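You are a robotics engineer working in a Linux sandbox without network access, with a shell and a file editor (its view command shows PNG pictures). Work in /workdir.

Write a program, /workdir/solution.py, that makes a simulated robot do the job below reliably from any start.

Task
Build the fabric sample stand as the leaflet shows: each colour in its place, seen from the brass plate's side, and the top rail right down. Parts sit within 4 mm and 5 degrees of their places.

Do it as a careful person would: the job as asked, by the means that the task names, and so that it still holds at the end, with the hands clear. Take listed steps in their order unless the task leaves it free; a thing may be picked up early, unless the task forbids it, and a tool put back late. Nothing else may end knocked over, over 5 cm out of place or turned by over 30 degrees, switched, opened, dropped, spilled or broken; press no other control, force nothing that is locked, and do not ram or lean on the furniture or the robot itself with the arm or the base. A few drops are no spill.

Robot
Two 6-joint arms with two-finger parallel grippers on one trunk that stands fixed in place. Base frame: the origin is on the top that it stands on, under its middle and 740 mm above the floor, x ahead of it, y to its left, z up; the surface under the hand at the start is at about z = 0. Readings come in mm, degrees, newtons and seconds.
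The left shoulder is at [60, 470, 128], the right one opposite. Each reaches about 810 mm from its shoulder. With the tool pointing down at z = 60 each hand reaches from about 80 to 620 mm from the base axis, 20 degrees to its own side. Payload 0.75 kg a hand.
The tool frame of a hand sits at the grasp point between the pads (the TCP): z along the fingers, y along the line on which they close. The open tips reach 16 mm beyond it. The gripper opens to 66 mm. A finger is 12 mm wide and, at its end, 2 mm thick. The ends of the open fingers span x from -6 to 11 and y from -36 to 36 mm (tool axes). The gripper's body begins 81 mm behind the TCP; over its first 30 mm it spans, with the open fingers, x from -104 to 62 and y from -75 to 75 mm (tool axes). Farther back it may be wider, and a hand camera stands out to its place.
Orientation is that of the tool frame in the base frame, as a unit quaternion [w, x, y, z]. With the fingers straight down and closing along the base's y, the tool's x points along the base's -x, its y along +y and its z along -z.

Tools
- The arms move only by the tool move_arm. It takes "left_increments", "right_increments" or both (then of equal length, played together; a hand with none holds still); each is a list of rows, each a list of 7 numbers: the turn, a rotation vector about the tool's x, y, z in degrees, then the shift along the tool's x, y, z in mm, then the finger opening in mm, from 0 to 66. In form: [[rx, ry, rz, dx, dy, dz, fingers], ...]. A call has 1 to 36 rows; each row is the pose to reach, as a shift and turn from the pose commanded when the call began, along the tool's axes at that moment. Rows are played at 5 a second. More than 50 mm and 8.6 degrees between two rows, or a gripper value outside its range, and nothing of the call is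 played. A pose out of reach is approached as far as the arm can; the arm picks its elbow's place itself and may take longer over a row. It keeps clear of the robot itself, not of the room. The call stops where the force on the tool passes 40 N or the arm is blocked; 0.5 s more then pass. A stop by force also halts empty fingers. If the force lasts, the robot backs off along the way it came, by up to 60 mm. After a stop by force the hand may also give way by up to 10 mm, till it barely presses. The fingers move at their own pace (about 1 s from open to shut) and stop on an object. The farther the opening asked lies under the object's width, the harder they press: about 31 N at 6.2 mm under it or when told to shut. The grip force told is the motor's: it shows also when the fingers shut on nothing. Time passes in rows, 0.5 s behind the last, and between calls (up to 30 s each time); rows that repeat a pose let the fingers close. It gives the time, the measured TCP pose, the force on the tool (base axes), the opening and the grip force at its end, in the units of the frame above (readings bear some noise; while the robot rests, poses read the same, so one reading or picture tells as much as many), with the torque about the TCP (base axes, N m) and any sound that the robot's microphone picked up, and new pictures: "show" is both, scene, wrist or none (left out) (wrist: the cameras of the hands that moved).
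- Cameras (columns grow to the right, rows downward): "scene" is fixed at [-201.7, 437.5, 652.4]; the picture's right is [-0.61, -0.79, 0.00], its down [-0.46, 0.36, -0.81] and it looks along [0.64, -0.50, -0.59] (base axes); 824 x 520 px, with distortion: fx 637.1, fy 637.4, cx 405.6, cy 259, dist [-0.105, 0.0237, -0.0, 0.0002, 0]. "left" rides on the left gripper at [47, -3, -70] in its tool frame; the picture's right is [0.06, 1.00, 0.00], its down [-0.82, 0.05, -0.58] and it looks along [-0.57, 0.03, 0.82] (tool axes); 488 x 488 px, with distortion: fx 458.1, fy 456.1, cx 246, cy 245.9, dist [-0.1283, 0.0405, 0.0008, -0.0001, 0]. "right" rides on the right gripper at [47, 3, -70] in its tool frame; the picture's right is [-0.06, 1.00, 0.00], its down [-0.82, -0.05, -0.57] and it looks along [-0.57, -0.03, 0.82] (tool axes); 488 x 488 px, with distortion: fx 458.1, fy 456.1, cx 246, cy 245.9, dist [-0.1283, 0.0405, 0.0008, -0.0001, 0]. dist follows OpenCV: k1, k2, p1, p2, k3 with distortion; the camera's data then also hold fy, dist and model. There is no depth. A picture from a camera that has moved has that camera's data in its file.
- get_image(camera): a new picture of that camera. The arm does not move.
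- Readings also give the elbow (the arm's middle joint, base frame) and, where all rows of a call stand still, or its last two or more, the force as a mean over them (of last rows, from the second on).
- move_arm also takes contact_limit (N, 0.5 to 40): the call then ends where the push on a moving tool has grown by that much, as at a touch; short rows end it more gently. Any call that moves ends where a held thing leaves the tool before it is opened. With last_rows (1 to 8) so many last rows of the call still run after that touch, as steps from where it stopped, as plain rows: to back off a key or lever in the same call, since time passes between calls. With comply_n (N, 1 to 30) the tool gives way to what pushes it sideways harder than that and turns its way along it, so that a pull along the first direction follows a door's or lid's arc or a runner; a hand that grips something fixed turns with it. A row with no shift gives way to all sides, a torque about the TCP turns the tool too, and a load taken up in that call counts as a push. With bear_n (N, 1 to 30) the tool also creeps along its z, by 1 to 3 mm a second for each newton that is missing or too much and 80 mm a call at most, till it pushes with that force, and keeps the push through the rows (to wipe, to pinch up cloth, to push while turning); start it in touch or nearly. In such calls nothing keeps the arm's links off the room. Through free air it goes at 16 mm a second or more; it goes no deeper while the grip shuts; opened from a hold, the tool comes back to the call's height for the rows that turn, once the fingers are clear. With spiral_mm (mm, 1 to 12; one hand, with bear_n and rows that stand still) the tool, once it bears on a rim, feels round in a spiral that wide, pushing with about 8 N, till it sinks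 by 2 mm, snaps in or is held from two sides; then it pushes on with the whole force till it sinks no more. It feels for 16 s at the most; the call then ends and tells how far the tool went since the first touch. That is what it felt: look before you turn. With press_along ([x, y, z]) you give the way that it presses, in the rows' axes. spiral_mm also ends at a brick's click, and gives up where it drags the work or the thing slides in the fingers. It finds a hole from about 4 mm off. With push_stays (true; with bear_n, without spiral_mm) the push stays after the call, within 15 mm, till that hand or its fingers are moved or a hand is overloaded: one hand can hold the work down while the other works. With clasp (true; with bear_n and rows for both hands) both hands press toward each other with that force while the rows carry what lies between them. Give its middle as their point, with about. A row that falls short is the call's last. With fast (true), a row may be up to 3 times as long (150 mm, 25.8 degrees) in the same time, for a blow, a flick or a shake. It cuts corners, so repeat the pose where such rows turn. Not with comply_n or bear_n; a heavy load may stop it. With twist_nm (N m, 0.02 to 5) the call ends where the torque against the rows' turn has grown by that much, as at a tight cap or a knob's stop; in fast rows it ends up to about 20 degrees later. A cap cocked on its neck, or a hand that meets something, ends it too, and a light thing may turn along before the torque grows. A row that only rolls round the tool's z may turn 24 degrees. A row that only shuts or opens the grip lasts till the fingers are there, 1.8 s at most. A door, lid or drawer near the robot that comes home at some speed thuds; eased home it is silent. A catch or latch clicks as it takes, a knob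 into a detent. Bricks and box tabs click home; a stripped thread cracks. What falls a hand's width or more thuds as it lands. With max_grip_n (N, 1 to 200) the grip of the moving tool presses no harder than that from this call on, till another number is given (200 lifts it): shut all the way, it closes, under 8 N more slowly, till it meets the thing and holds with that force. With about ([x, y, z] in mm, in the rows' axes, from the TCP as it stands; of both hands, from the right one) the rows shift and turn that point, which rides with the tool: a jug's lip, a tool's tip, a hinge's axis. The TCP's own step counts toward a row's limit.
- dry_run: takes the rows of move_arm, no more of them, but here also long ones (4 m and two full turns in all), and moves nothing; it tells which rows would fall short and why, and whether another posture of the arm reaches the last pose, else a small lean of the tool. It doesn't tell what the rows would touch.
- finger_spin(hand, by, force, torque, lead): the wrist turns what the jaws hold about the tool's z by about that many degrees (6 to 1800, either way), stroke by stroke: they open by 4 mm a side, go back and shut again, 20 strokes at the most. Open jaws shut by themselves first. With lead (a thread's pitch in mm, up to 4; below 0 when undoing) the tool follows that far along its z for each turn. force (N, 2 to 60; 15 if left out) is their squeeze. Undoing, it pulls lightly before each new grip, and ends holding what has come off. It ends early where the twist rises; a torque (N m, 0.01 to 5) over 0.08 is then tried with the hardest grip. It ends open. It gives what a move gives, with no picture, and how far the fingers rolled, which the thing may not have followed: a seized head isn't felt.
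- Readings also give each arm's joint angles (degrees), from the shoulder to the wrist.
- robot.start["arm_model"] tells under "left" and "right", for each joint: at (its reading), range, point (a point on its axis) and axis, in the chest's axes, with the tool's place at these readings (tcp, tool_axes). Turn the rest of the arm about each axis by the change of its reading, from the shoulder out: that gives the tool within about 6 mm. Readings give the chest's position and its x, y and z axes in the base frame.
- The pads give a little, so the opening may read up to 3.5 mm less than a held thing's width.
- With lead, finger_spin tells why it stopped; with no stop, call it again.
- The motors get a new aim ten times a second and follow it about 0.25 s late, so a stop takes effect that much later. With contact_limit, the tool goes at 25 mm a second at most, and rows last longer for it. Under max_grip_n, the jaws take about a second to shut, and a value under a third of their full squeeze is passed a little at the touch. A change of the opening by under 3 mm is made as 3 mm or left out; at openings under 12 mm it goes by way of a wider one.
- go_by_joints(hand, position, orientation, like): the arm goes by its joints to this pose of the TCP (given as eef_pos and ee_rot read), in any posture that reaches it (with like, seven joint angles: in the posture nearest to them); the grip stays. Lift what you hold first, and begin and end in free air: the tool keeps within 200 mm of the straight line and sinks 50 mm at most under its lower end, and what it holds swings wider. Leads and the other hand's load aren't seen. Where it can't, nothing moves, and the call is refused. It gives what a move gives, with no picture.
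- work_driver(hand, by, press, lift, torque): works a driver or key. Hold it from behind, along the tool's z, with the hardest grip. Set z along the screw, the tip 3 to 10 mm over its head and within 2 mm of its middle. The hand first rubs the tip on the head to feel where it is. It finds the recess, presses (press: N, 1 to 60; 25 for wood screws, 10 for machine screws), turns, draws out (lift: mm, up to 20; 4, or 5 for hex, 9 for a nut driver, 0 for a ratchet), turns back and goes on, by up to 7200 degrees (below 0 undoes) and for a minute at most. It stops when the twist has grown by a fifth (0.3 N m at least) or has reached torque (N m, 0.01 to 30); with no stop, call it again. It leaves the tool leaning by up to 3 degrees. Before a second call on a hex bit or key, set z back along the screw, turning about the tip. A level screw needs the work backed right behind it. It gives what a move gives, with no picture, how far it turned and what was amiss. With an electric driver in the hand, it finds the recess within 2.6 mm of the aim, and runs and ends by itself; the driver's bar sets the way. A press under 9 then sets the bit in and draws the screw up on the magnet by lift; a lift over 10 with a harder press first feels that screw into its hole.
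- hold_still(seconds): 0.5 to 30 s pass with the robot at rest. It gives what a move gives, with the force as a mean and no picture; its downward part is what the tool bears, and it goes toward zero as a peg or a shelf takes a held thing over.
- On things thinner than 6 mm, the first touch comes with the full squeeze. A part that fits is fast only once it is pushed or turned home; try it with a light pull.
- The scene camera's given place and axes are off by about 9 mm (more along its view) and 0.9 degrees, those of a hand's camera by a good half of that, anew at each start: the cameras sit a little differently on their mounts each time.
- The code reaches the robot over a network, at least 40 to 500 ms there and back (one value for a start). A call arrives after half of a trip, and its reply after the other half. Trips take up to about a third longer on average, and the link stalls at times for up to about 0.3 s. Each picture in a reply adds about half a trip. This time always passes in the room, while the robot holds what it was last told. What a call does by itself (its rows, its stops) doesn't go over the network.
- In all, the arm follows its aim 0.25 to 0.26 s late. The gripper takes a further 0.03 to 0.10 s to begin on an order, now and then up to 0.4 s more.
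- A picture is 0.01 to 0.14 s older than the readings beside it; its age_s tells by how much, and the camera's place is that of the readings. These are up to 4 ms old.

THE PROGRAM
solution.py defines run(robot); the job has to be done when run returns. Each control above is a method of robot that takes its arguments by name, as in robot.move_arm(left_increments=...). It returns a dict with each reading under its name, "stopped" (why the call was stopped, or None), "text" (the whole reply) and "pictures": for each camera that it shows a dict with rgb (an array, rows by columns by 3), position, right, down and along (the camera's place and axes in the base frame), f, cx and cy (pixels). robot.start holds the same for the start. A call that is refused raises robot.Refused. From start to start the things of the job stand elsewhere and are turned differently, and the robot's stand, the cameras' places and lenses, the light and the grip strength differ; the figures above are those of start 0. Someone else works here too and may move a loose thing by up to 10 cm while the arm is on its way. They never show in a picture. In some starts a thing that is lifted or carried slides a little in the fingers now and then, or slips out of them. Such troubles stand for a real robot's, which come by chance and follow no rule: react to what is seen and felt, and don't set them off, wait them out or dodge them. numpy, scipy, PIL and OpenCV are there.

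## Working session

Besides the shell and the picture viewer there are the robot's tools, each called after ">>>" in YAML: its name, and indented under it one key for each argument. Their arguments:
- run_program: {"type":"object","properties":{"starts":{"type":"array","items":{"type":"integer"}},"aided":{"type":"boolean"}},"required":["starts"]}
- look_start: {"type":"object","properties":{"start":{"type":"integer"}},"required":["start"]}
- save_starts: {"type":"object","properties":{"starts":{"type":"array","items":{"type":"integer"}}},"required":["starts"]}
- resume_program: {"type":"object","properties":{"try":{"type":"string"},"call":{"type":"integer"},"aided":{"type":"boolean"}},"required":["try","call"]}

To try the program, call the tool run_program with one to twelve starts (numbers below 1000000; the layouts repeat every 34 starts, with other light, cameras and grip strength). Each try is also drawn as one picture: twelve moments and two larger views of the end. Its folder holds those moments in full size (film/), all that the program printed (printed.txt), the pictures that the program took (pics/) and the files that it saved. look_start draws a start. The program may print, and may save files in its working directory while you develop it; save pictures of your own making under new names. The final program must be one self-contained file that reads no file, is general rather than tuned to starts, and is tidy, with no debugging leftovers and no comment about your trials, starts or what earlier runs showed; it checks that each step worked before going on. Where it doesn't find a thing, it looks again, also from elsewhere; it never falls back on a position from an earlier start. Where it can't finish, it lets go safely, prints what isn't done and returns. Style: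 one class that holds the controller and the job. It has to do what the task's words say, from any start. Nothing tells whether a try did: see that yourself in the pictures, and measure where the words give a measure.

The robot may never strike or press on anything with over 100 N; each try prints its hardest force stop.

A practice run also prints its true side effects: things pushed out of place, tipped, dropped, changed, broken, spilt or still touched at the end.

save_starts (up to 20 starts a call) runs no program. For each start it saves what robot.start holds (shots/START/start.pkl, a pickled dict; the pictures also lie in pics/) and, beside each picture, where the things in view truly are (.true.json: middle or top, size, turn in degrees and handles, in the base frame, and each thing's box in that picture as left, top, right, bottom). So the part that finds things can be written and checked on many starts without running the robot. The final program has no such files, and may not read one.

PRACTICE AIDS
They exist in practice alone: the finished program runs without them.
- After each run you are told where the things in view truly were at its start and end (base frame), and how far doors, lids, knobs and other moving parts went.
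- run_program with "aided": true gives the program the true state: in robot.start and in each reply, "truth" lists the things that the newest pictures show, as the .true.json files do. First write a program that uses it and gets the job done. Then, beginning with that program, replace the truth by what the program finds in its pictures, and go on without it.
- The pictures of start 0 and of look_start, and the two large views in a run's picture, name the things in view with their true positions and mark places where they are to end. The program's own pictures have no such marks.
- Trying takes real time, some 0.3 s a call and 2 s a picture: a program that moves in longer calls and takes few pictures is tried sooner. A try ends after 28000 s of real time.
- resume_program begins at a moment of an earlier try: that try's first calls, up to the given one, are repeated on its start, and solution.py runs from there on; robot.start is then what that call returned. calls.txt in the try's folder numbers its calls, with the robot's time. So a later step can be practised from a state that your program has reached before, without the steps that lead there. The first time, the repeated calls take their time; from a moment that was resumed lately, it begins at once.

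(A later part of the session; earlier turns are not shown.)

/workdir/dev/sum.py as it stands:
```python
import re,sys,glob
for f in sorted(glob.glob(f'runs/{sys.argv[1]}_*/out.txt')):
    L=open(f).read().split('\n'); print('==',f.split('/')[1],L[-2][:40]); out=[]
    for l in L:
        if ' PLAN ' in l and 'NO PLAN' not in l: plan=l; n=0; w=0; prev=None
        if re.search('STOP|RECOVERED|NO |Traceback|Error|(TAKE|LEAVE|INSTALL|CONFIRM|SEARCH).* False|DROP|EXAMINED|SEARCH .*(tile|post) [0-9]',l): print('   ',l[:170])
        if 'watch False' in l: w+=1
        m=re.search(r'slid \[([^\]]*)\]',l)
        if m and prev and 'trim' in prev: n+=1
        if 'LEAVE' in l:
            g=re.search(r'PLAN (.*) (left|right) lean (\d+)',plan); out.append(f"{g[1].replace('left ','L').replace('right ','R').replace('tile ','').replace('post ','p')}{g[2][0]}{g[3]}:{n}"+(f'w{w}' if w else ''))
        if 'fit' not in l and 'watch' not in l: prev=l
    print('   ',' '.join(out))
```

>>> run_program:
  starts: [30,44,35,46]
  aided: true

```text
start 30: the program ran to its end; ended at 1446 s after 592 calls; force stops 0; side effects: none; picture: runs/031_start30/film.png
truly, at the start (base frame, mm): grooved post middle [505.0, 320.0, 81.0], turned -82.0 degrees; grooved post middle [511.0, 273.0, 81.0], turned -82.0 degrees; grooved post middle [518.0, 225.0, 81.0], turned -82.0 degrees; grooved post middle [525.0, 178.0, 81.0], turned -82.0 degrees; grooved post middle [532.0, 130.0, 81.0], turned -82.0 degrees; fabric tile middle [217.0, -365.0, 34.0], turned -79.0 degrees; fabric tile middle [225.0, 230.0, 34.0], turned -126.0 degrees; fabric tile middle [147.0, 286.0, 34.0], turned -126.0 degrees; fabric tile middle [311.0, -347.0, 34.0], turned -79.0 degrees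; fabric tile middle [263.0, 201.0, 34.0], turned -126.0 degrees; fabric tile middle [264.0, -356.0, 34.0], turned -79.0 degrees; fabric tile middle [170.0, -374.0, 34.0], turned -79.0 degrees; fabric tile middle [186.0, 258.0, 34.0], turned -126.0 degrees; top rail middle [443.0, -309.0, 10.0], turned -96.0 degrees; tile holder middle [240.0, -361.0, 10.0], turned -79.0 degrees; model drawer middle [390.0, 513.0, 10.0], turned -90.0 degrees
truly, at the end (base frame, mm): grooved post middle [335.0, -186.0, 85.0], turned -90.0 degrees; grooved post middle [335.0, -118.0, 85.0], turned -90.0 degrees; grooved post middle [335.0, -50.0, 85.0], turned -90.0 degrees; grooved post middle [335.0, 18.0, 85.0], turned -90.0 degrees; grooved post middle [335.0, 86.0, 85.0], turned -90.0 degrees; fabric tile middle [335.0, 52.0, 62.0], turned -90.0 degrees; fabric tile middle [335.0, -16.0, 62.0], turned -89.0 degrees; fabric tile middle [335.0, -84.0, 62.0], turned -90.0 degrees; fabric tile middle [335.0, -152.0, 62.0], turned -90.0 degrees; fabric tile middle [336.0, 52.0, 119.0], turned -90.0 degrees; fabric tile middle [336.0, -16.0, 119.0], turned -90.0 degrees; fabric tile middle [336.0, -84.0, 119.0], turned 90.0 degrees; fabric tile middle [336.0, -152.0, 119.0], turned -90.0 degrees; top rail middle [335.0, -49.0, 159.0], turned -90.0 degrees; tile holder middle [240.0, -361.0, 10.0], turned -79.0 degrees; model vase middle [313.0, 522.0, 19.0], turned -90.0 degrees
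The stand is built.

start 44: the program ran to its end; ended at 1441 s after 609 calls; force stops 0; side effects: none; picture: runs/031_start44/film.png
truly, at the start (base frame, mm): grooved post middle [553.0, 253.0, 81.0], turned -108.0 degrees; grooved post middle [538.0, 207.0, 81.0], turned -108.0 degrees; grooved post middle [523.0, 161.0, 81.0], turned -108.0 degrees; grooved post middle [508.0, 116.0, 81.0], turned -108.0 degrees; grooved post middle [493.0, 70.0, 81.0], turned -108.0 degrees; fabric tile middle [200.0, -365.0, 34.0], turned -95.0 degrees; fabric tile middle [292.0, 160.0, 34.0], turned -87.0 degrees; fabric tile middle [196.0, 155.0, 34.0], turned -87.0 degrees; fabric tile middle [296.0, -373.0, 34.0], turned -95.0 degrees; fabric tile middle [340.0, 162.0, 34.0], turned -87.0 degrees; fabric tile middle [248.0, -369.0, 34.0], turned -95.0 degrees; fabric tile middle [152.0, -360.0, 34.0], turned -95.0 degrees; fabric tile middle [244.0, 157.0, 34.0], turned -87.0 degrees; top rail middle [433.0, -305.0, 10.0], turned -88.0 degrees; model drawer middle [390.0, 463.0, 10.0], turned -90.0 degrees; model window middle [467.0, 575.0, 76.0], turned -90.0 degrees
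truly, at the end (base frame, mm): grooved post middle [335.0, -236.0, 85.0], turned -90.0 degrees; grooved post middle [335.0, -168.0, 85.0], turned -90.0 degrees; grooved post middle [335.0, -100.0, 85.0], turned -90.0 degrees; grooved post middle [335.0, -32.0, 85.0], turned -90.0 degrees; grooved post middle [335.0, 36.0, 85.0], turned -90.0 degrees; fabric tile middle [335.0, 2.0, 62.0], turned -90.0 degrees; fabric tile middle [335.0, -65.0, 62.0], turned -90.0 degrees; fabric tile middle [335.0, -133.0, 62.0], turned -90.0 degrees; fabric tile middle [335.0, -202.0, 62.0], turned -90.0 degrees; fabric tile middle [335.0, 3.0, 119.0], turned -90.0 degrees; fabric tile middle [335.0, -65.0, 119.0], turned -89.0 degrees; fabric tile middle [335.0, -133.0, 119.0], turned -90.0 degrees; fabric tile middle [335.0, -201.0, 119.0], turned -90.0 degrees; top rail middle [336.0, -99.0, 159.0], turned -90.0 degrees; tile holder middle [228.0, -367.0, 10.0], turned -95.0 degrees; model vase middle [313.0, 472.0, 19.0], turned -90.0 degrees
The stand is built.

start 35: the program ran to its end; ended at 1619 s after 694 calls; force stops 0; side effects: none; picture: runs/031_start35/film.png
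truly, at the start (base frame, mm): grooved post middle [578.0, 267.0, 81.0], turned -112.0 degrees; grooved post middle [559.0, 222.0, 81.0], turned -112.0 degrees; grooved post middle [541.0, 178.0, 81.0], turned -112.0 degrees; grooved post middle [523.0, 134.0, 81.0], turned -112.0 degrees; grooved post middle [505.0, 89.0, 81.0], turned -112.0 degrees; fabric tile middle [211.0, -354.0, 34.0], turned -100.0 degrees; fabric tile middle [276.0, 145.0, 34.0], turned -88.0 degrees; fabric tile middle [180.0, 142.0, 34.0], turned -88.0 degrees; fabric tile middle [305.0, -370.0, 34.0], turned -100.0 degrees; fabric tile middle [324.0, 146.0, 34.0], turned -88.0 degrees; fabric tile middle [258.0, -362.0, 34.0], turned -100.0 degrees; fabric tile middle [163.0, -346.0, 34.0], turned -100.0 degrees; fabric tile middle [228.0, 144.0, 34.0], turned -88.0 degrees; top rail middle [451.0, -226.0, 10.0], turned -87.0 degrees; sample stand base middle [335.0, -100.0, 17.0], turned -90.0 degrees; tile holder middle [252.0, 144.0, 10.0], turned -88.0 degrees
truly, at the end (base frame, mm): grooved post middle [335.0, -235.0, 85.0], turned -90.0 degrees; grooved post middle [335.0, -168.0, 85.0], turned -90.0 degrees; grooved post middle [335.0, -100.0, 85.0], turned -90.0 degrees; grooved post middle [335.0, -32.0, 85.0], turned -90.0 degrees; grooved post middle [335.0, 36.0, 85.0], turned -90.0 degrees; fabric tile middle [335.0, 2.0, 62.0], turned -90.0 degrees; fabric tile middle [335.0, -65.0, 62.0], turned -90.0 degrees; fabric tile middle [335.0, -133.0, 62.0], turned -90.0 degrees; fabric tile middle [335.0, -201.0, 62.0], turned -90.0 degrees; fabric tile middle [335.0, 3.0, 119.0], turned -89.0 degrees; fabric tile middle [336.0, -65.0, 119.0], turned -90.0 degrees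; fabric tile middle [336.0, -133.0, 119.0], turned -90.0 degrees; fabric tile middle [335.0, -201.0, 119.0], turned -90.0 degrees; top rail middle [335.0, -98.0, 159.0], turned -90.0 degrees; tile holder middle [234.0, -358.0, 10.0], turned -99.0 degrees; model vase middle [313.0, 472.0, 19.0], turned -90.0 degrees
The stand is built.

start 46: the program ran to its end; ended at 1678 s after 699 calls; force stops 0; side effects: none; picture: runs/031_start46/film.png
truly, at the start (base frame, mm): grooved post middle [509.0, 314.0, 81.0], turned -90.0 degrees; grooved post middle [509.0, 266.0, 81.0], turned -90.0 degrees; grooved post middle [510.0, 218.0, 81.0], turned -90.0 degrees; grooved post middle [510.0, 170.0, 81.0], turned -90.0 degrees; grooved post middle [510.0, 122.0, 81.0], turned -90.0 degrees; fabric tile middle [213.0, -347.0, 34.0], turned -95.0 degrees; fabric tile middle [300.0, 248.0, 34.0], turned -100.0 degrees; fabric tile middle [205.0, 265.0, 34.0], turned -100.0 degrees; fabric tile middle [308.0, -355.0, 34.0], turned -95.0 degrees; fabric tile middle [347.0, 239.0, 34.0], turned -100.0 degrees; fabric tile middle [260.0, -351.0, 34.0], turned -95.0 degrees; fabric tile middle [165.0, -342.0, 34.0], turned -95.0 degrees; fabric tile middle [252.0, 256.0, 34.0], turned -100.0 degrees; top rail middle [451.0, -236.0, 10.0], turned -100.0 degrees; tile holder middle [237.0, -349.0, 10.0], turned -95.0 degrees; tile holder middle [276.0, 252.0, 10.0], turned -100.0 degrees
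truly, at the end (base frame, mm): grooved post middle [335.0, -186.0, 85.0], turned -90.0 degrees; grooved post middle [335.0, -118.0, 85.0], turned -90.0 degrees; grooved post middle [335.0, -50.0, 85.0], turned -89.0 degrees; grooved post middle [335.0, 18.0, 85.0], turned -90.0 degrees; grooved post middle [335.0, 86.0, 85.0], turned -90.0 degrees; fabric tile middle [335.0, 53.0, 62.0], turned -90.0 degrees; fabric tile middle [335.0, -16.0, 62.0], turned -90.0 degrees; fabric tile middle [335.0, -83.0, 62.0], turned -90.0 degrees; fabric tile middle [335.0, -151.0, 62.0], turned -90.0 degrees; fabric tile middle [335.0, 53.0, 119.0], turned -90.0 degrees; fabric tile middle [335.0, -16.0, 119.0], turned -90.0 degrees; fabric tile middle [335.0, -84.0, 119.0], turned -90.0 degrees; fabric tile middle [336.0, -151.0, 119.0], turned -90.0 degrees; top rail middle [335.0, -49.0, 159.0], turned -90.0 degrees; tile holder middle [236.0, -349.0, 10.0], turned -95.0 degrees; tile holder middle [276.0, 252.0, 10.0], turned -100.0 degrees
The stand is built.
```

```bash
cd /workdir && python3 dev/sum.py 031; grep -h "TINT " runs/031_*/out.txt | awk '{print $NF}' | sort -n | tr '\n' ' '; grep -h "TINT " runs/031_start35/out.txt
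```

```text
== 031_start30 [589 t1431 c155] MARK rail
    [490 t1162 c127] STOPPED right None ["right hand out of reach, approached as far as the arm can: row 6 (row 6: the arm would meet the robot's body; short by 3.0 mm and 0.
    p4l60:1 p3l45:1 p2l35:1 p1l25:1 p0l35:1 R1r30:1 L2l30:1 L0l40:1 R3r0:1 L3l10:1 R2r20:1 R0r20:1 L1l0:0 L1r0:1 railr10:1
== 031_start35 [691 t1604 c174] MARK rail
    p4l35:1 p4r15:1 p3l35:1 p3r15:1 p2l45:1 p1l35:1 p0l35:1 R1r20:2 L2r40:1 L0r30:1 R3r0:1 L3l20:1 R2r10:1 R0r0:1 L1r30:1 railr0:1
== 031_start44 [606 t1428 c156] MARK rail
    [519 t1215 c138] STOPPED right None ["right hand out of reach, approached as far as the arm can: row 5 (row 5: the arm would meet the robot's body; short by 3.0 mm and 0.
    p4l60:1 p4r15:1 p3l60:1 p2l45:1 p1l35:1 p0l35:1 R1r20:1 L2l40:1 L0r40:1 R3r0:1 L3l30:1 R2r10:1 R0r0:1 L1r40:1 railr0:1
== 031_start46 [696 t1663 c178] MARK rail
    p4l60:1 p3l45:1 p2l35:1 p1l25:1 p0l35:1 R1r30:1 L2l30:1 L0l40:1 R3r0:1 L3l10:1 R2r20:1 R0r10:1 L1l0:0 L1r0:1 railr10:6
0.09 0.1 0.12 0.13 0.14 0.15 0.17 0.17 0.19 0.21 0.23 0.23 0.23 0.25 0.28 0.31 0.34 0.36 0.37 0.37 0.4 0.41 0.41 0.41 0.45 0.45 0.48 0.48 0.53 0.58 0.58 0.61 0.69 0.82 1.74 1.77 1.79 1.83 2.03 2.13 2.14 2.18 2.93 2.97 3.01 3.07 4.45 4.45 4.49 4.51 4.83 4.93 5.1 5.3 5.85 6.03 6.18 6.4 6.41 6.41 6.56 6.57 6.67 6.86 6.89 6.95 [26 t82 c18]   TINT 10 right tile 0 [-0.53 -0.96  0.53] [-0.53 -0.96  0.53] 4.45
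[26 t82 c18]   TINT 10 right tile 1 [-0.19  0.14  1.27] [-0.19  0.14  1.27] 5.1
[26 t82 c18]   TINT 10 right tile 2 [ 0.27 -0.28 -0.33] [ 0.27 -0.28 -0.33] 1.77
[26 t82 c18]   TINT 10 right tile 3 [-0.68 -0.29 -0.41] [-0.68 -0.29 -0.41] 2.14
[46 t155 c31]   TINT 19 left tile 0 [-0.58  1.5  -0.07] [-0.58  1.5  -0.07] 6.03
[46 t155 c31]   TINT 19 left tile 1 [-0.11  0.59 -0.44] [-0.11  0.59 -0.44] 2.97
[46 t155 c31]   TINT 19 left tile 2 [-0.53 -1.67 -0.45] [-0.53 -1.67 -0.45] 6.95
[46 t155 c31]   TINT 19 left tile 3 [-0.44 -1.06 -1.24] [-0.44 -1.06 -1.24] 6.57
[371 t902 c109]   TINT 84 right tile 1 [-0.07  0.07  1.08] [ 0.12 -0.06 -0.18] 0.31
[408 t992 c120]   TINT 91 left tile 2 [-0.19 -1.55 -0.51] [ 0.34  0.12 -0.06] 0.23
[437 t1070 c127]   TINT 98 left tile 0 [-0.09  0.98 -0.28] [ 0.49 -0.52 -0.21] 0.82
[470 t1143 c133]   TINT 106 right tile 3 [-0.6  -0.24 -0.38] [0.08 0.04 0.03] 0.14
[503 t1236 c142]   TINT 114 left tile 3 [-0.13 -1.06 -1.23] [0.3  0.01 0.01] 0.12
[565 t1334 c153]   TINT 122 right tile 2 [ 0.55 -0.39 -0.4 ] [ 0.28 -0.12 -0.06] 0.41
[626 t1442 c161]   TINT 130 right tile 0 [-0.22 -0.83  0.16] [ 0.31  0.14 -0.37] 0.69
[659 t1528 c167]   TINT 138 left tile 1 [ 0.39  0.42 -0.47] [ 0.5  -0.17 -0.03] 0.48
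```

```bash
cd /workdir && sed -n '/PLAN rail/,$p' runs/031_start46/out.txt | cut -c1-260; echo; grep -n -B8 -A8 STOPPED runs/031_start30/out.txt | cut -c1-330
```

```text
[565 t1398 c150] PLAN rail right lean 10 [-0. -1.] to [336. -49. 148.  -0.  -0.   0.] fall 0.0
[567 t1406 c151] fit 124 r {'rail': 0.99} [ 0.9  4.2 -1.2  0.   0.2 -0. ]
[569 t1409 c151]   trim 0 [ 1.1 -0.2  0.7] [-0.1 -0.1 -0.1]
[570 t1411 c151]   trim 0 [-0.8 -0.6 -0.1] [-0.   0.  -0.2]
[572 t1416 c151] TAKE rail True 33.5 [ 0.   0.3  0.7 -0.1  0.  -0. ]
[576 t1437 c152] fit 125 l {'base': 1.0, 'right tile 0': 0.9, 'right tile 1': 0.12, 'right tile 2': 1.0, 'right tile 3': 0.62, 'left tile 0': 0.62, 'left tile 1': 1.0, 'left tile 2': 0.62, 'left tile 3': 0.94, 'post 0': 0.76, 'post 1': 0.91, 'post 2': 0.95, 'p
[576 t1437 c152] fit 125 l {'rail': 0.98} [ 0.1 -5.3  1.2  0.2  1.1  0.3]
[576 t1437 c153]   CENTRE [ 0.  0. -0. -0. -0. -0.]
[576 t1437 c153] fit 125 l {'rail': 0.98} [ 1.  -5.8  0.8  0.1  0.8  0. ]
[576 t1437 c153]   watch True hd -45 rel [ 1.5 -5.  31.6 -0.   0.8 -0. ] slip [-0.2 -4.6  0.9  0.1  0.7  0. ] est [337.7 -54.3 190.1] [-0.   0.8  0. ] true ([335.0, -53.0, 190.0], -90.0, 0)
[577 t1440 c154] fit 126 r {'rail': 0.99} [-0.1 -0.1  0.9 -0.2 -0.  -0.1]
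[578 t1442 c154]   slid [-0.2 -0.2 10.2 -0.3  0.3 -0. ] [6.3, 7.6, 6.5] 33.5
[580 t1445 c154]   trim 2 [-0.8 -0.7  6.  -0.5 -0.7  8.1] [ 0.4 -0.1 -0.1]
[581 t1446 c154] fit 127 l {'base': 1.0, 'right tile 0': 1.0, 'right tile 1': 0.12, 'right tile 2': 1.0, 'right tile 3': 0.5, 'left tile 0': 0.62, 'left tile 1': 1.0, 'left tile 2': 0.62, 'left tile 3': 0.94, 'post 0': 0.82, 'post 1': 0.95, 'post 2': 1.0, 'pos
[581 t1446 c154] fit 127 l {'rail': 0.91} [-0.1 -0.2 -0.3  0.1  0.1  0.1]
[581 t1446 c154]   watch True hd -45 rel [-0.7 -0.9 15.   0.5 -0.  -0. ] slip [-0.3 -4.8  1.5 -0.   0.7 -0. ] est [335.3 -50.3 173.5] [ 0.5 -0.   0. ] true ([333.0, -49.0, 174.0], -90.0, 1)
[583 t1451 c154] fit 128 l {'base': 1.0, 'right tile 0': 0.5, 'right tile 1': 0.0, 'right tile 2': 1.0, 'right tile 3': 1.0, 'left tile 0': 1.0, 'left tile 1': 1.0, 'left tile 2': 0.62, 'left tile 3': 0.88, 'post 0': 1.0, 'post 1': 1.0, 'post 2': 1.0, 'post 3'
[583 t1451 c155] fit 128 l {'rail': 0.87} [-0.1 -0.1 -0.1 -0.  -0.  -0. ]
[583 t1451 c155]   watch True hd -58 rel [-1.1 -1.4 13.5  0.3  0.1 -0.1] slip [-0.3 -4.7  1.5 -0.   0.7 -0. ] est [335.  -50.7 172. ] [ 0.3  0.1 -0. ] true ([333.0, -50.0, 172.0], -90.0, 1)
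[588 t1458 c155]   trim 5 [-0.2 -0.8  5.7  0.3 -0.8  7.8] [ 0.4 -0.3 -0.1]
[589 t1459 c155] fit 129 l {'base': 1.0, 'right tile 0': 0.5, 'right tile 1': 0.0, 'right tile 2': 1.0, 'right tile 3': 1.0, 'left tile 0': 1.0, 'left tile 1': 1.0, 'left tile 2': 0.62, 'left tile 3': 0.88, 'post 0': 1.0, 'post 1': 1.0, 'post 2': 0.97, 'post 3
[589 t1459 c155] fit 129 l {'rail': 0.99} [ 0.3 -0.4 -0.2 -0.  -0.  -0. ]
[589 t1459 c155]   watch True hd -58 rel [ 0.2 -1.1 15.2  0.5 -0.3 -0.1] slip [-0.3 -4.8  1.5 -0.1  0.7 -0. ] est [336.3 -50.4 173.8] [ 0.4 -0.3 -0.1] true ([334.0, -49.0, 174.0], -90.0, 1)
[592 t1464 c155]   trim 3 [-0.3 -0.6  4.8 -0.7 -0.6  6. ] [ 0.3 -0.2  0.1]
[593 t1466 c155]   slid [ 0.4  0.6  8.9 -0.1 -0.   0.1] dip 11.4 [ 0.01  0.73 -0.24 -0.02 -0.04 -0.01] [-10.6, -16.1, -1.3]
[594 t1468 c155]   slid [ 1.3  1.9  8.9  0.  -0.2 -0.1] dip 10.4 [ 0.02  0.17 -0.25 -0.07 -0.14  0.19] [0.9, 0.7, 11.7]
[595 t1471 c155]   slid [-0.9 -0.3 27.1 -0.1  0.1  0.1] [-2.5, -3.0, -10.0] 33.5
[597 t1473 c155] fit 130 l {'base': 1.0, 'right tile 0': 1.0, 'right tile 1': 0.0, 'right tile 2': 1.0, 'right tile 3': 1.0, 'left tile 0': 1.0, 'left tile 1': 1.0, 'left tile 2': 0.62, 'left tile 3': 0.93, 'post 0': 0.86, 'post 1': 0.93, 'post 2': 0.95, 'post
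[597 t1473 c155] fit 130 l {'rail': 0.99} [ 0.9 -0.9 -0.3 -0.1 -0.2 -0.2]
[597 t1473 c156]   CENTRE [ 0. -0. -0. -0. -0. -0.]
[597 t1473 c157] fit 130 l {'rail': 0.99} [ 1.  -1.  -0.3 -0.1 -0.2 -0.3]
[597 t1473 c157]   watch True hd -58 rel [ 0.4 -1.  28.2 -0.1 -0.2 -0.2] slip [-0.1 -5.5  1.3 -0.2  0.5 -0.2] est [336.4 -50.2 186.7] [-0.2 -0.2 -0.2] true ([333.0, -48.0, 188.0], -90.0, 1)
[598 t1476 c157] fit 131 r {'rail': 0.99} [-0.1  0.2  0.6  0.1  0.   0.2]
[599 t1478 c157]   slid [-0.5  1.9 16.6  0.2 -0.   0.2] [3.3, 3.7, 6.6] 33.5
[605 t1487 c157]   trim 6 [-1.5 -1.6  6.1 -0.8 -1.6  5.5] [-0.1  0.6 -0.2]
[606 t1488 c157] fit 132 l {'base': 1.0, 'right tile 0': 0.5, 'right tile 1': 0.0, 'right tile 2': 1.0, 'right tile 3': 1.0, 'left tile 0': 1.0, 'left tile 1': 1.0, 'left tile 2': 0.62, 'left tile 3': 0.88, 'post 0': 1.0, 'post 1': 1.0, 'post 2': 1.0, 'post 3'
[606 t1488 c157] fit 132 l {'rail': 0.92} [-0.1  0.  -0.4  0.   0.1 -0. ]
[606 t1488 c157]   watch True hd -58 rel [-1.2 -1.6 14.  -0.1  0.7 -0.2] slip [-0.3 -5.2  1.6 -0.1  0.6 -0. ] est [335.  -50.8 172.5] [-0.2  0.7 -0.1] true ([332.0, -49.0, 174.0], -90.0, 0)
[608 t1492 c159] fit 133 l {'base': 1.0, 'right tile 0': 0.5, 'right tile 1': 0.0, 'right tile 2': 1.0, 'right tile 3': 0.75, 'left tile 0': 1.0, 'left tile 1': 1.0, 'left tile 2': 0.12, 'left tile 3': 0.75, 'post 0': 0.71, 'post 1': 1.0, 'post 2': 1.0, 'post 
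[608 t1492 c159] fit 133 l {'rail': 1.0} [-0.4  0.7 -0.   0.   0.2 -0.1]
[608 t1492 c159]   watch True hd -49 rel [-1.9 -1.1 14.2 -0.2  0.9 -0.2] slip [-0.3 -5.3  1.6 -0.1  0.7 -0. ] est [334.3 -50.3 172.7] [-0.3  0.9 -0.2] true ([332.0, -49.0, 174.0], -90.0, 0)
[610 t1495 c159]   trim 2 [-0.  -0.3  5.2  0.1 -0.4  6. ] [ 0.2  0.3 -0. ]
[611 t1496 c159] fit 134 l {'base': 1.0, 'right tile 0': 0.5, 'right tile 1': 0.0, 'right tile 2': 1.0, 'right tile 3': 0.75, 'left tile 0': 1.0, 'left tile 1': 1.0, 'left tile 2': 0.0, 'left tile 3': 0.75, 'post 0': 0.68, 'post 1': 1.0, 'post 2': 1.0, 'post 3
[611 t1496 c159] fit 134 l {'rail': 0.9} [ 0.3 -0.3 -0.3 -0.1  0.  -0. ]
[611 t1496 c159]   watch True hd -50 rel [ 0.1 -0.8 14.   0.1  0.3 -0. ] slip [-0.3 -5.4  1.6 -0.1  0.7 -0. ] est [336.2 -50.1 172.5] [0.  0.3 0. ] true ([333.0, -49.0, 173.0], -90.0, 1)
[611 t1496 c159]   trim 0 [-0.  -0.8  5.3  0.1 -0.8  5.7] [ 0.1  0.3 -0. ]
[612 t1499 c159]   slid [ 0.1 -0.5  7.3 -0.5  0.6 -0.1] dip 11.5 [ 0.06  0.62  0.24 -0.1  -0.22  0.1 ] [-2.1, -4.7, 2.3]
[613 t1501 c159]   slid [ 0.5  0.3  4.5 -0.7  0.7 -0.2] dip 11.7 [ 0.04  0.44 -0.2  -0.05  0.02  0.11] [-2.5, -4.4, 7.0]
[614 t1504 c159]   slid [-1.6 -0.3 27.6 -0.3 -0.1 -0. ] [4.3, 6.0, -5.7] 33.5
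[616 t1511 c162] fit 135 l {'base': 0.62, 'right tile 0': 1.0, 'right tile 1': 0.0, 'right tile 2': 1.0, 'right tile 3': 0.0, 'left tile 0': 0.0, 'left tile 1': 1.0, 'left tile 2': 0.0, 'left tile 3': 1.0, 'post 0': 0.91, 'post 1': 0.94, 'post 2': 0.94, 'post 
[616 t1511 c162] fit 135 l {'rail': 0.96} [ 0.3  0.5  0.6  2.8 -0.1  0. ]
[616 t1511 c163]   CENTRE [ 0. -0. -0.  0. -0.  0.]
[616 t1511 c163] fit 135 l {'rail': 0.96} [-0.   0.8  0.7  2.8 -0.   0.1]
[616 t1511 c163]   watch True hd -36 rel [-1.8  0.8 31.3  2.8 -0.3  0.1] slip [-0.3 -4.6  2.3  2.7  0.7  0. ] est [334.2 -48.9 189.8] [ 2.8 -0.2  0.1] true ([331.0, -48.0, 190.0], -90.0, 3)
[617 t1513 c163] fit 136 r {'rail': 0.99} [-0.  -0.1 -0.4 -0.1 -0.  -0.1]
[618 t1516 c163]   slid [-1.  -0.7 16.8  0.3 -0.1  0.2] [-8.4, -13.4, -5.9] 33.5
[621 t1520 c163]   trim 3 [-0.7 -0.4  4.6 -0.3 -0.4  5.8] [ 0.3 -0.1 -0.1]
[622 t1521 c163] fit 137 l {'base': 0.88, 'right tile 0': 1.0, 'right tile 1': 0.0, 'right tile 2': 1.0, 'right tile 3': 0.12, 'left tile 0': 0.0, 'left tile 1': 1.0, 'left tile 2': 0.0, 'left tile 3': 0.88, 'post 0': 0.96, 'post 1': 0.96, 'post 2': 0.96, 'pos
[622 t1521 c163] fit 137 l {'rail': 0.88} [ 0.  -0.  -0.2  0.   0.1 -0. ]
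[622 t1521 c163]   watch True hd -36 rel [-1.8 -0.4 14.2  0.3 -0.1 -0.1] slip [-0.4 -4.6  1.8  2.6  0.8 -0.1] est [334.2 -49.7 172.7] [ 0.3 -0.1 -0. ] true ([331.0, -49.0, 173.0], -90.0, 1)
[624 t1525 c164] fit 138 l {'base': 1.0, 'right tile 0': 0.75, 'right tile 1': 0.0, 'right tile 2': 1.0, 'right tile 3': 0.62, 'left tile 0': 1.0, 'left tile 1': 1.0, 'left tile 2': 0.62, 'left tile 3': 1.0, 'post 0': 0.69, 'post 1': 0.94, 'post 2': 0.97, 'pos
[624 t1525 c164] fit 138 l {'rail': 0.96} [ 0.2 -0.3 -0.1  0.   0.   0. ]
[624 t1525 c164]   watch True hd -50 rel [-1.8 -0.6 15.4  0.5 -0.1 -0.1] slip [-0.4 -4.6  1.8  2.7  0.8 -0. ] est [334.3 -50.  173.9] [ 0.5 -0.1 -0. ] true ([331.0, -49.0, 174.0], -90.0, 1)
[624 t1525 c164]   trim 0 [-0.8 -0.6  5.6 -0.3 -0.6  8.2] [ 0.5 -0.1 -0.1]
[625 t1528 c164]   slid [-1.5  0.5  9.1 -0.1  0.1  0.1] dip 13.0 [ 0.12  0.79 -0.11 -0.15 -0.05 -0.03] [-10.2, -17.7, -0.7]
[626 t1531 c164]   slid [-0.4  2.   8.9 -0.1 -0.   0. ] dip 10.6 [ 0.04  0.37 -0.56 -0.12  0.1   0.08] [-10.1, -16.4, 1.4]
[627 t1534 c164]   slid [-1.3 -0.5 30.2  0.1  0.1  0.1] [-1.0, -0.5, -9.2] 33.5
[629 t1536 c164] fit 139 l {'base': 1.0, 'right tile 0': 1.0, 'right tile 1': 0.12, 'right tile 2': 0.94, 'right tile 3': 0.62, 'left tile 0': 1.0, 'left tile 1': 1.0, 'left tile 2': 0.75, 'left tile 3': 0.93, 'post 0': 0.73, 'post 1': 0.93, 'post 2': 0.95, 'p
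[629 t1536 c164] fit 139 l {'rail': 1.0} [ 0.4 -0.3 -0.5  0.  -0.1 -0.2]
[629 t1536 c165]   CENTRE [ 0. -0.  0. -0.  0. -0.]
[629 t1536 c165] fit 139 l {'rail': 0.99} [ 0.6 -0.3 -0.5 -0.  -0.1 -0.2]
[629 t1536 c165]   watch True hd -50 rel [-0.8 -0.6 31.1  0.2 -0.1 -0.1] slip [-0.3 -4.8  1.3  2.7  0.7 -0.3] est [335.3 -49.9 189.6] [ 0.1 -0.1 -0. ] true ([332.0, -48.0, 190.0], -90.0, 1)
[630 t1538 c166] fit 140 r {'rail': 0.96} [-0.1  0.2  0.6  0.1  0.   0.2]
[631 t1541 c166]   slid [ 0.   0.2 15.   0.  -0.   0.2] [0.0, -1.7, 2.5] 33.5
[636 t1548 c166]   trim 5 [-0.1 -0.4  7.1 -0.3 -0.4  8. ] [0.2 0.3 0. ]
[637 t1549 c166] fit 141 l {'base': 1.0, 'right tile 0': 1.0, 'right tile 1': 0.0, 'right tile 2': 1.0, 'right tile 3': 0.62, 'left tile 0': 0.9, 'left tile 1': 0.92, 'left tile 2': 0.75, 'left tile 3': 1.0, 'post 0': 0.66, 'post 1': 0.86, 'post 2': 0.94, 'pos
[637 t1549 c166] fit 141 l {'rail': 0.84} [-0.4  0.1 -0.   0.  -0.   0.1]
[637 t1549 c166]   watch True hd -50 rel [ 0.7 -0.4 16.1  0.2  0.3  0.1] slip [-0.3 -4.6  1.7  2.7  0.7 -0. ] est [336.9 -49.7 174.6] [0.1 0.3 0.2] true ([334.0, -48.0, 175.0], -90.0, 1)
[639 t1553 c167] fit 142 l {'base': 1.0, 'right tile 0': 1.0, 'right tile 1': 0.0, 'right tile 2': 1.0, 'right tile 3': 0.5, 'left tile 0': 1.0, 'left tile 1': 1.0, 'left tile 2': 0.38, 'left tile 3': 1.0, 'post 0': 0.71, 'post 1': 0.97, 'post 2': 1.0, 'post 3
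[639 t1553 c167] fit 142 l {'rail': 0.88} [ 0.  -0.   0.1  0.   0.   0. ]
[639 t1553 c167]   watch True hd -48 rel [ 1.2 -0.2 16.5  0.3  0.2  0. ] slip [-0.3 -4.5  1.7  2.7  0.7 -0. ] est [337.3 -49.4 175. ] [0.3 0.2 0.1] true ([334.0, -48.0, 176.0], -90.0, 1)
[645 t1562 c167]   trim 6 [0.7 0.1 5.3 0.3 0.1 7.3] [ 0.4 -0.   0.1]
[646 t1563 c167] fit 143 l {'base': 1.0, 'right tile 0': 1.0, 'right tile 1': 0.0, 'right tile 2': 1.0, 'right tile 3': 0.5, 'left tile 0': 1.0, 'left tile 1': 1.0, 'left tile 2': 0.5, 'left tile 3': 0.94, 'post 0': 0.65, 'post 1': 0.89, 'post 2': 0.97, 'post 
[646 t1563 c167] fit 143 l {'rail': 0.94} [-0.   0.  -0.1  0.   0.   0. ]
[646 t1563 c167]   watch True hd -48 rel [ 1.7 -0.  14.6  0.5 -0.   0.1] slip [-0.3 -4.5  1.7  2.7  0.7 -0. ] est [337.8 -49.3 173.1] [ 0.4 -0.   0.2] true ([335.0, -48.0, 174.0], -90.0, 1)
[647 t1564 c167]   trim 1 [ 0.2  0.3  4.7 -0.1  0.2  7.3] [0.5 0.1 0.1]
[648 t1567 c167]   slid [ 2.4  1.   4.1 -0.3  0.7 -0. ] dip 12.1 [-0.07  1.18  0.02  0.01 -0.21 -0.02] [-4.4, -7.4, 1.6]
[649 t1569 c167]   slid [ 2.9  2.1  4.  -0.1  0.5  0. ] dip 8.6 [ 0.03  0.05 -0.04 -0.01 -0.25  0.01] [-9.8, -13.7, 2.7]
[650 t1572 c167]   slid [ 0.4  0.2 29.1 -0.1  0.2  0.2] [3.4, 3.0, -7.0] 33.5
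[652 t1576 c169] fit 144 l {'base': 1.0, 'right tile 0': 1.0, 'right tile 1': 0.88, 'right tile 2': 1.0, 'right tile 3': 0.38, 'left tile 0': 1.0, 'left tile 1': 1.0, 'left tile 2': 0.75, 'left tile 3': 1.0, 'post 0': 0.69, 'post 1': 0.88, 'post 2': 0.95, 'pos
[652 t1576 c169] fit 144 l {'rail': 0.99} [ 0.5 -0.3  0.  -1.8  0.1 -0.2]
[652 t1576 c170]   CENTRE [ 0.  0.  0.  0.  0. -0.]
[652 t1576 c170] fit 144 l {'rail': 0.97} [ 0.6 -0.4 -0.  -1.9  0.2 -0.2]
[652 t1576 c170]   watch True hd -46 rel [ 0.9  0.1 31.  -1.8  0.2 -0. ] slip [-0.3 -4.9  1.7  0.9  0.9 -0.2] est [337.  -48.8 189.5] [-1.9  0.2  0.1] true ([333.0, -48.0, 190.0], -90.0, 2)
[653 t1579 c170] fit 145 r {'rail': 0.97} [-0.   0.2  0.3  0.2  0.   0.2]
[654 t1581 c170]   slid [ 1.   1.3 15.9  0.2  0.1  0.1] [12.4, 20.7, 5.1] 33.5
[657 t1585 c170]   trim 3 [-0.5  0.   6.  -0.2  0.   7.5] [ 0.3  0.3 -0.1]
[658 t1586 c171] fit 146 l {'base': 1.0, 'right tile 0': 0.62, 'right tile 1': 0.75, 'right tile 2': 1.0, 'right tile 3': 0.38, 'left tile 0': 1.0, 'left tile 1': 1.0, 'left tile 2': 0.75, 'left tile 3': 1.0, 'post 0': 0.69, 'post 1': 1.0, 'post 2': 0.97, 'pos
[658 t1586 c171] fit 146 l {'rail': 1.0} [-0.1  0.  -0.1  0.  -0.  -0. ]
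[658 t1586 c171]   watch True hd -46 rel [-0.4  1.4 15.7  0.4  0.2 -0.1] slip [-0.4 -4.7  1.8  1.1  0.9 -0. ] est [335.7 -47.9 174.2] [ 0.3  0.2 -0. ] true ([332.0, -47.0, 175.0], -90.0, 1)
[660 t1592 c171] fit 147 l {'base': 1.0, 'right tile 0': 1.0, 'right tile 1': 0.0, 'right tile 2': 1.0, 'right tile 3': 1.0, 'left tile 0': 1.0, 'left tile 1': 1.0, 'left tile 2': 0.62, 'left tile 3': 0.75, 'post 0': 0.93, 'post 1': 0.94, 'post 2': 0.97, 'post
[660 t1592 c171] fit 147 l {'rail': 0.7} [-0.7  0.1  0.1  0.  -0.   0.1]
[660 t1592 c171]   watch True hd -65 rel [-1.1  2.3 18.3  0.7  0.   0.1] slip [-0.4 -4.6  1.8  1.1  0.9 -0. ] est [335.  -47.1 176.8] [0.7 0.  0.1] true ([332.0, -46.0, 177.0], -90.0, 1)
[666 t1600 c171]   trim 6 [-0.1  0.2  5.2 -0.7  0.2  6.6] [0.3 0.2 0.1]
[667 t1601 c171] fit 148 l {'base': 1.0, 'right tile 0': 1.0, 'right tile 1': 0.0, 'right tile 2': 1.0, 'right tile 3': 1.0, 'left tile 0': 1.0, 'left tile 1': 1.0, 'left tile 2': 0.62, 'left tile 3': 0.75, 'post 0': 1.0, 'post 1': 1.0, 'post 2': 1.0, 'post 3'
[667 t1601 c171] fit 148 l {'rail': 0.38} [-0.  -0.5 -0.5 -0.1 -0.  -0. ]
[667 t1601 c172] fit 148 l {'rail': 1.0} [ 0.3 -1.1 -0.3 -0.1 -0.2 -0.1]
[667 t1601 c172]   watch True hd -65 rel [-0.4  0.  14.1  0.1  0.1  0. ] slip [-0.3 -5.5  1.5  0.9  0.8 -0.1] est [335.7 -49.3 172.5] [0.1 0.1 0.1] true ([333.0, -47.0, 173.0], -90.0, 1)
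[671 t1608 c172]   trim 4 [-0.1 -0.9  6.  -0.6 -0.9  8.3] [ 0.5 -0.3  0.1]
[672 t1610 c172]   slid [ 0.2  1.1  8.4 -0.2  0.2 -0. ] dip 13.2 [ 0.03  0.97 -0.23 -0.07  0.1   0.13] [-11.6, -16.8, -1.3]
[673 t1612 c172]   slid [ 1.   2.1  8.7 -0.1  0.1 -0.2] dip 12.8 [-0.03  0.15 -0.29  0.02 -0.02  0.17] [-0.7, -1.8, 12.0]
[674 t1616 c172]   slid [-0.9  0.8 29.6  0.2 -0.1 -0.1] [1.2, 4.2, -8.1] 33.5
[676 t1619 c172] fit 149 l {'base': 1.0, 'right tile 0': 1.0, 'right tile 1': 0.0, 'right tile 2': 1.0, 'right tile 3': 1.0, 'left tile 0': 1.0, 'left tile 1': 1.0, 'left tile 2': 0.62, 'left tile 3': 0.94, 'post 0': 0.88, 'post 1': 0.98, 'post 2': 1.0, 'post 
[676 t1619 c172] fit 149 l {'rail': 0.97} [ 1.  -0.5 -0.1 -0.2 -0.1 -0.2]
[676 t1619 c173]   CENTRE [-0.  0.  0. -0. -0.  0.]
[676 t1619 c173] fit 149 l {'rail': 0.95} [ 0.9 -0.5 -0.1 -0.2 -0.1 -0.2]
[676 t1619 c173]   watch True hd -58 rel [ 0.4  0.2 31.5  0.1 -0.3 -0.2] slip [-0.1 -5.8  1.4  0.7  0.6 -0.3] est [336.4 -49.1 190. ] [ 0.  -0.3 -0.2] true ([333.0, -47.0, 191.0], -90.0, 1)
[677 t1622 c174] fit 150 r {'rail': 0.97} [-0.2  0.4  0.5  0.2  0.1  0.3]
[678 t1624 c174]   slid [ 0.5  0.6 15.6  0.3 -0.2 -0.2] [8.2, 11.9, 5.2] 33.5
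[682 t1630 c174]   trim 4 [ 0.2  0.   5.8 -0.   0.   8.2] [0.5 0.2 0.1]
[683 t1631 c174] fit 151 l {'base': 1.0, 'right tile 0': 1.0, 'right tile 1': 0.0, 'right tile 2': 1.0, 'right tile 3': 1.0, 'left tile 0': 1.0, 'left tile 1': 1.0, 'left tile 2': 0.62, 'left tile 3': 0.88, 'post 0': 1.0, 'post 1': 1.0, 'post 2': 1.0, 'post 3'
[683 t1631 c174] fit 151 l {'rail': 0.91} [-0.3  0.3  0.1 -0.  -0.1  0.1]
[683 t1631 c174]   watch True hd -58 rel [-0.2 -0.9 15.2  0.4  0.2  0. ] slip [-0.3 -5.2  1.9  0.9  0.6 -0. ] est [335.9 -50.2 173.7] [0.4 0.2 0.1] true ([333.0, -49.0, 174.0], -90.0, 1)
[685 t1639 c176] fit 152 l {'base': 1.0, 'right tile 0': 0.62, 'right tile 1': 0.75, 'right tile 2': 0.75, 'right tile 3': 0.38, 'left tile 0': 1.0, 'left tile 1': 1.0, 'left tile 2': 0.75, 'left tile 3': 0.75, 'post 0': 0.89, 'post 1': 0.8, 'post 2': 1.0, 'po
[685 t1639 c176] fit 152 l {'rail': 1.0} [-0.5  1.1  0.  -0.   0.1  0. ]
[685 t1639 c176]   watch True hd -41 rel [-1.9  0.7 13.9  0.2  0.4  0.2] slip [-0.3 -5.2  1.9  0.9  0.7 -0. ] est [334.3 -48.6 172.4] [0.1 0.4 0.2] true ([332.0, -48.0, 173.0], -89.0, 1)
[688 t1643 c176]   trim 3 [ 0.1 -0.5  6.3 -0.1 -0.5  6.7] [0.1 0.4 0. ]
[689 t1644 c176] fit 153 l {'base': 1.0, 'right tile 0': 0.62, 'right tile 1': 0.75, 'right tile 2': 0.75, 'right tile 3': 0.5, 'left tile 0': 1.0, 'left tile 1': 1.0, 'left tile 2': 0.75, 'left tile 3': 0.75, 'post 0': 1.0, 'post 1': 0.95, 'post 2': 1.0, 'pos
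[689 t1644 c176] fit 153 l {'rail': 0.89} [ 0.2 -0.1 -0.3  0.   0.1 -0. ]
[689 t1644 c176]   watch True hd -41 rel [ 0.1 -1.7 15.2  0.1  0.4  0. ] slip [-0.3 -5.3  1.8  0.9  0.8 -0. ] est [336.2 -51.1 173.6] [0.1 0.5 0.1] true ([334.0, -51.0, 174.0], -90.0, 1)
[689 t1644 c176]   trim 0 [ 0.1 -0.5  6.3  0.  -0.5  7. ] [0.1 0.4 0. ]
[690 t1647 c176]   slid [ 1.5 -0.7  2.8 -0.9  1.  -0. ] dip 12.7 [-0.02  1.43 -0.02 -0.12 -0.23 -0.  ] [-2.5, -3.2, 0.9]
[691 t1649 c176]   slid [ 2.2  0.   0.2 -1.1  1.1 -0.1] dip 7.3 [ 0.    0.42 -0.19 -0.04 -0.02  0.13] [-11.7, -16.7, -2.8]
[692 t1651 c176]   slid [ 0.2  0.2  0.2  0.3 -0.2 -0. ] [14.7, 19.2, 5.5] 33.5
[696 t1663 c178] fit 154 l {'base': 1.0, 'right tile 0': 0.62, 'right tile 1': 0.88, 'right tile 2': 0.88, 'right tile 3': 0.5, 'rail': 0.99, 'left tile 0': 0.62, 'left tile 1': 0.62, 'left tile 2': 0.75, 'left tile 3': 1.0, 'post 0': 1.0, 'post 1': 0.74, 'pos
[696 t1663 c178] CONFIRM rail True base est [336.6 -49.2 159.1] [0. 1. 0.] true ([335.0, -49.0, 159.0], -90.0, 0)
[696 t1663 c178] LEAVE rail True [ 0.4  0.2  0.6  0.1  1.  -0.1] est [336.6 -49.2 159.1] [0. 1. 0.] true ([335.0, -49.0, 159.0], -90.0, 0)
[696 t1663 c178] INSTALL rail True
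[696 t1663 c178] MARK rail

352-[469 t1140 c125]   TINT 100 right tile 2 [ 0.37 -0.34 -0.32] [ 0.13 -0.06  0.02] 0.19
353-[469 t1140 c125] CONFIRM right tile 2 True base est [331.3 -15.  119.5] [-0.  -0.   0.3] true ([335.0, -16.0, 119.0], -90.0, 0)
354-[469 t1140 c125] LEAVE right tile 2 True [ 0.   0.   0.3 -0.   0.1 -0. ] est [331.3 -15.  119.5] [-0.  -0.   0.3] true ([335.0, -16.0, 119.0], -90.0, 0)
355-[469 t1140 c125] INSTALL right tile 2 True
356-[469 t1140 c125] MARK right tile 2
357-[484 t0 c127] PLAN right tile 0 right lean 20 [0.  0.9] to [ 332.  -83.   91.    0.   -0. -180.] fall 19.0
358-[487 t1156 c127] fit 101 r {'right rack': 1.0, 'right tile 0': 0.87} [ 0.4 -0.7  0.  -0.  -0.  -0.1]
359-[489 t1160 c127]   trim 0 [0.7 0.7 0.4] [ 0.4 -0.3 -0.1]
360:[490 t1162 c127] STOPPED right None ["right hand out of reach, approached as far as the arm can: row 6 (row 6: the arm would meet the robot's body; short by 3.0 mm and 0.0 degrees)"] [-0.9, 2.5, 7.3]
361-[492 t1164 c127]   trim 2 [-0.1  0.7  2.1] [0.2 0.1 0.1]
362-[494 t1168 c127] TAKE right tile 0 True 11.1 [-0.  -0.9 -2.1 -0.2  0.   0. ]
363-[498 t1183 c129] fit 102 l {'base': 0.86, 'right tile 1': 0.0, 'right tile 2': 0.96, 'right tile 3': 1.0, 'left tile 0': 1.0, 'left tile 2': 1.0, 'left tile 3': 1.0, 'post 0': 0.0, 'post 1': 0.96, 'post 2': 0.94, 'post 3': 0.88, 'post 4': 0.93} [ 0.  -0.1 -0.2 -0.  -0.  -0. ]
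364-[498 t1183 c129] fit 102 l {'right tile 0': 1.0} [ 0.6  0.5 -0.5  0.  -0.2 -0. ]
365-[498 t1183 c129]   watch True hd -35 rel [ 1.1  0.8 87.2  0.4 -0.4 -0. ] slip [ 0.1  0.4 -0.5  0.  -0.1 -0. ] est [330.6 -83.5 206.4] [  -0.5   -0.7 -179.7] true ([334.0, -84.0, 206.0], 90.0, 1)
366-[499 t1184 c129] fit 103 r {'right tile 0': 1.0} [ 0.4  0.4  0.2 -0.  -0.6 -0.1]
367-[500 t1186 c129]   slid [-1.   0.7 75.7  0.4  0.1 -0.2] [12.2, 13.5, 6.7] 10.9
368-[503 t1191 c129]   trim 3 [-0.3 -0.6  6.6 -0.3 -0.6  7. ] [-0.4  0.1 -0. ]
```

```bash
cd /workdir && cat dev/bias.py; for r in 019 020 021 022 024 027 028 031; do python3 dev/sum.py $r | grep -o -E "== \S+|rail[lr][0-9]+:[0-9w]+" | tr '\n' ' '; echo; done
```

```text
import re,sys,glob,numpy as np,collections
np.set_printoptions(suppress=True,precision=1,linewidth=200)
R=collections.defaultdict(list)
BASE={}
for run in sys.argv[1:]:
  for f in sorted(glob.glob(f'runs/{run}*/out.txt')):
    L=open(f).read().split('\n'); W=[]; last=None
    for l in L:
        m=re.search(r'PLAN (.*) (left|right) lean (\d+) .* to \[(.*)\] fall',l)
        if m: name,hand,lean=m[1],m[2],int(m[3]); to=np.array(m[4].split(),float); W=[]
        m=re.search(r'watch True hd (\S+) rel \[(.*?)\] slip \[(.*?)\] est \[(.*?)\] \[(.*?)\] true \(\[(.*?)\], (\S+),',l)
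        if m:
            rel=np.array(m[2].split(),float); tr=np.array(m[6].split(','),float); W.append((rel,tr,float(m[7]),np.array(m[4].split(),float)))
        if ' dip ' in l and W and to[2]>5:
            k=name.split()[-2] if name!='rail' else name
            bx=round((to[0]-285)/50)*50+285
            off={'post':0,'tile':34,'rail':0}[k]
            ys=[by+68*j+off for by in(0,-50,-100) for j in range(-3,3)]
            # centre offset from rel
            e=[]
            for rel,tr,yaw,est in (W[0],W[-1]):
                h={'post':73,'tile':28.5,'rail':10}[k]; s=1 if abs(to[5])<90 else -1
                cx=s*(rel[0]+np.radians(rel[4])*h); cy=s*(rel[1]-np.radians(rel[3])*h)
                seat=min(ys,key=lambda y:abs(y-to[1]))
                e+=[cx-(tr[0]-bx),cy-(tr[1]-seat)]
            R[k,hand,'%+d'%(round((to[1]+50)/68))].append((*e,f.split('/')[1])); W=[]
for k,v in sorted(R.items()):
    a=np.array([x[:4] for x in v]); print(k,len(v),'first',a[:,:2].mean(0),a[:,:2].std(0),'last',a[:,2:].mean(0),a[:,2:].std(0),'| x',a[:,2])
== 019_start10 railr0:1 == 019_start11 == 019_start12 railr10:1 == 019_start13 railr20:2 == 019_start14 railr10:1 == 019_start4 == 019_start5 railr10:1 == 019_start7 
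== 020_start11 
== 021_start7 
== 022_start15 == 022_start16 == 022_start17 railr20:1 == 022_start18 
== 024_start20 railr10:1 == 024_start23 railr10:1 == 024_start24 railr20:1 == 024_start25 railr10:1 == 024_start27 == 024_start28 
== 027_start27 railr0:1 == 027_start28 railr10:6 railr10:6 railr20:1 == 027_start29 railr20:1 == 027_start30 == 027_start31 railr10:1 == 027_start33 railr10:1 
== 028_start28 railr10:1 
== 031_start30 railr10:1 == 031_start35 railr0:1 == 031_start44 railr0:1 == 031_start46 railr10:6 
```

```bash
cd /workdir && cat dev/vs.py; python3 dev/vs.py 031_start46 3 600 125 128 134 138 143 153
```

```text
import sys,glob,cv2; sys.path.insert(0,'dev'); from logsheet import grid
run,cols,size=sys.argv[1],int(sys.argv[2]),int(sys.argv[3]); F=sorted(glob.glob(f'runs/{run}/v/*.jpg'))
if len(sys.argv)>4:
    N=[]
    for a in sys.argv[4:]: N+=list(range(int(a.split('-')[0]),int(a.split('-')[-1])+1))
    F=[f for f in F if int(f.split('/')[-1][:3]) in N]
grid([cv2.imread(f) for f in F],'dev/a.png',cols,size)
```

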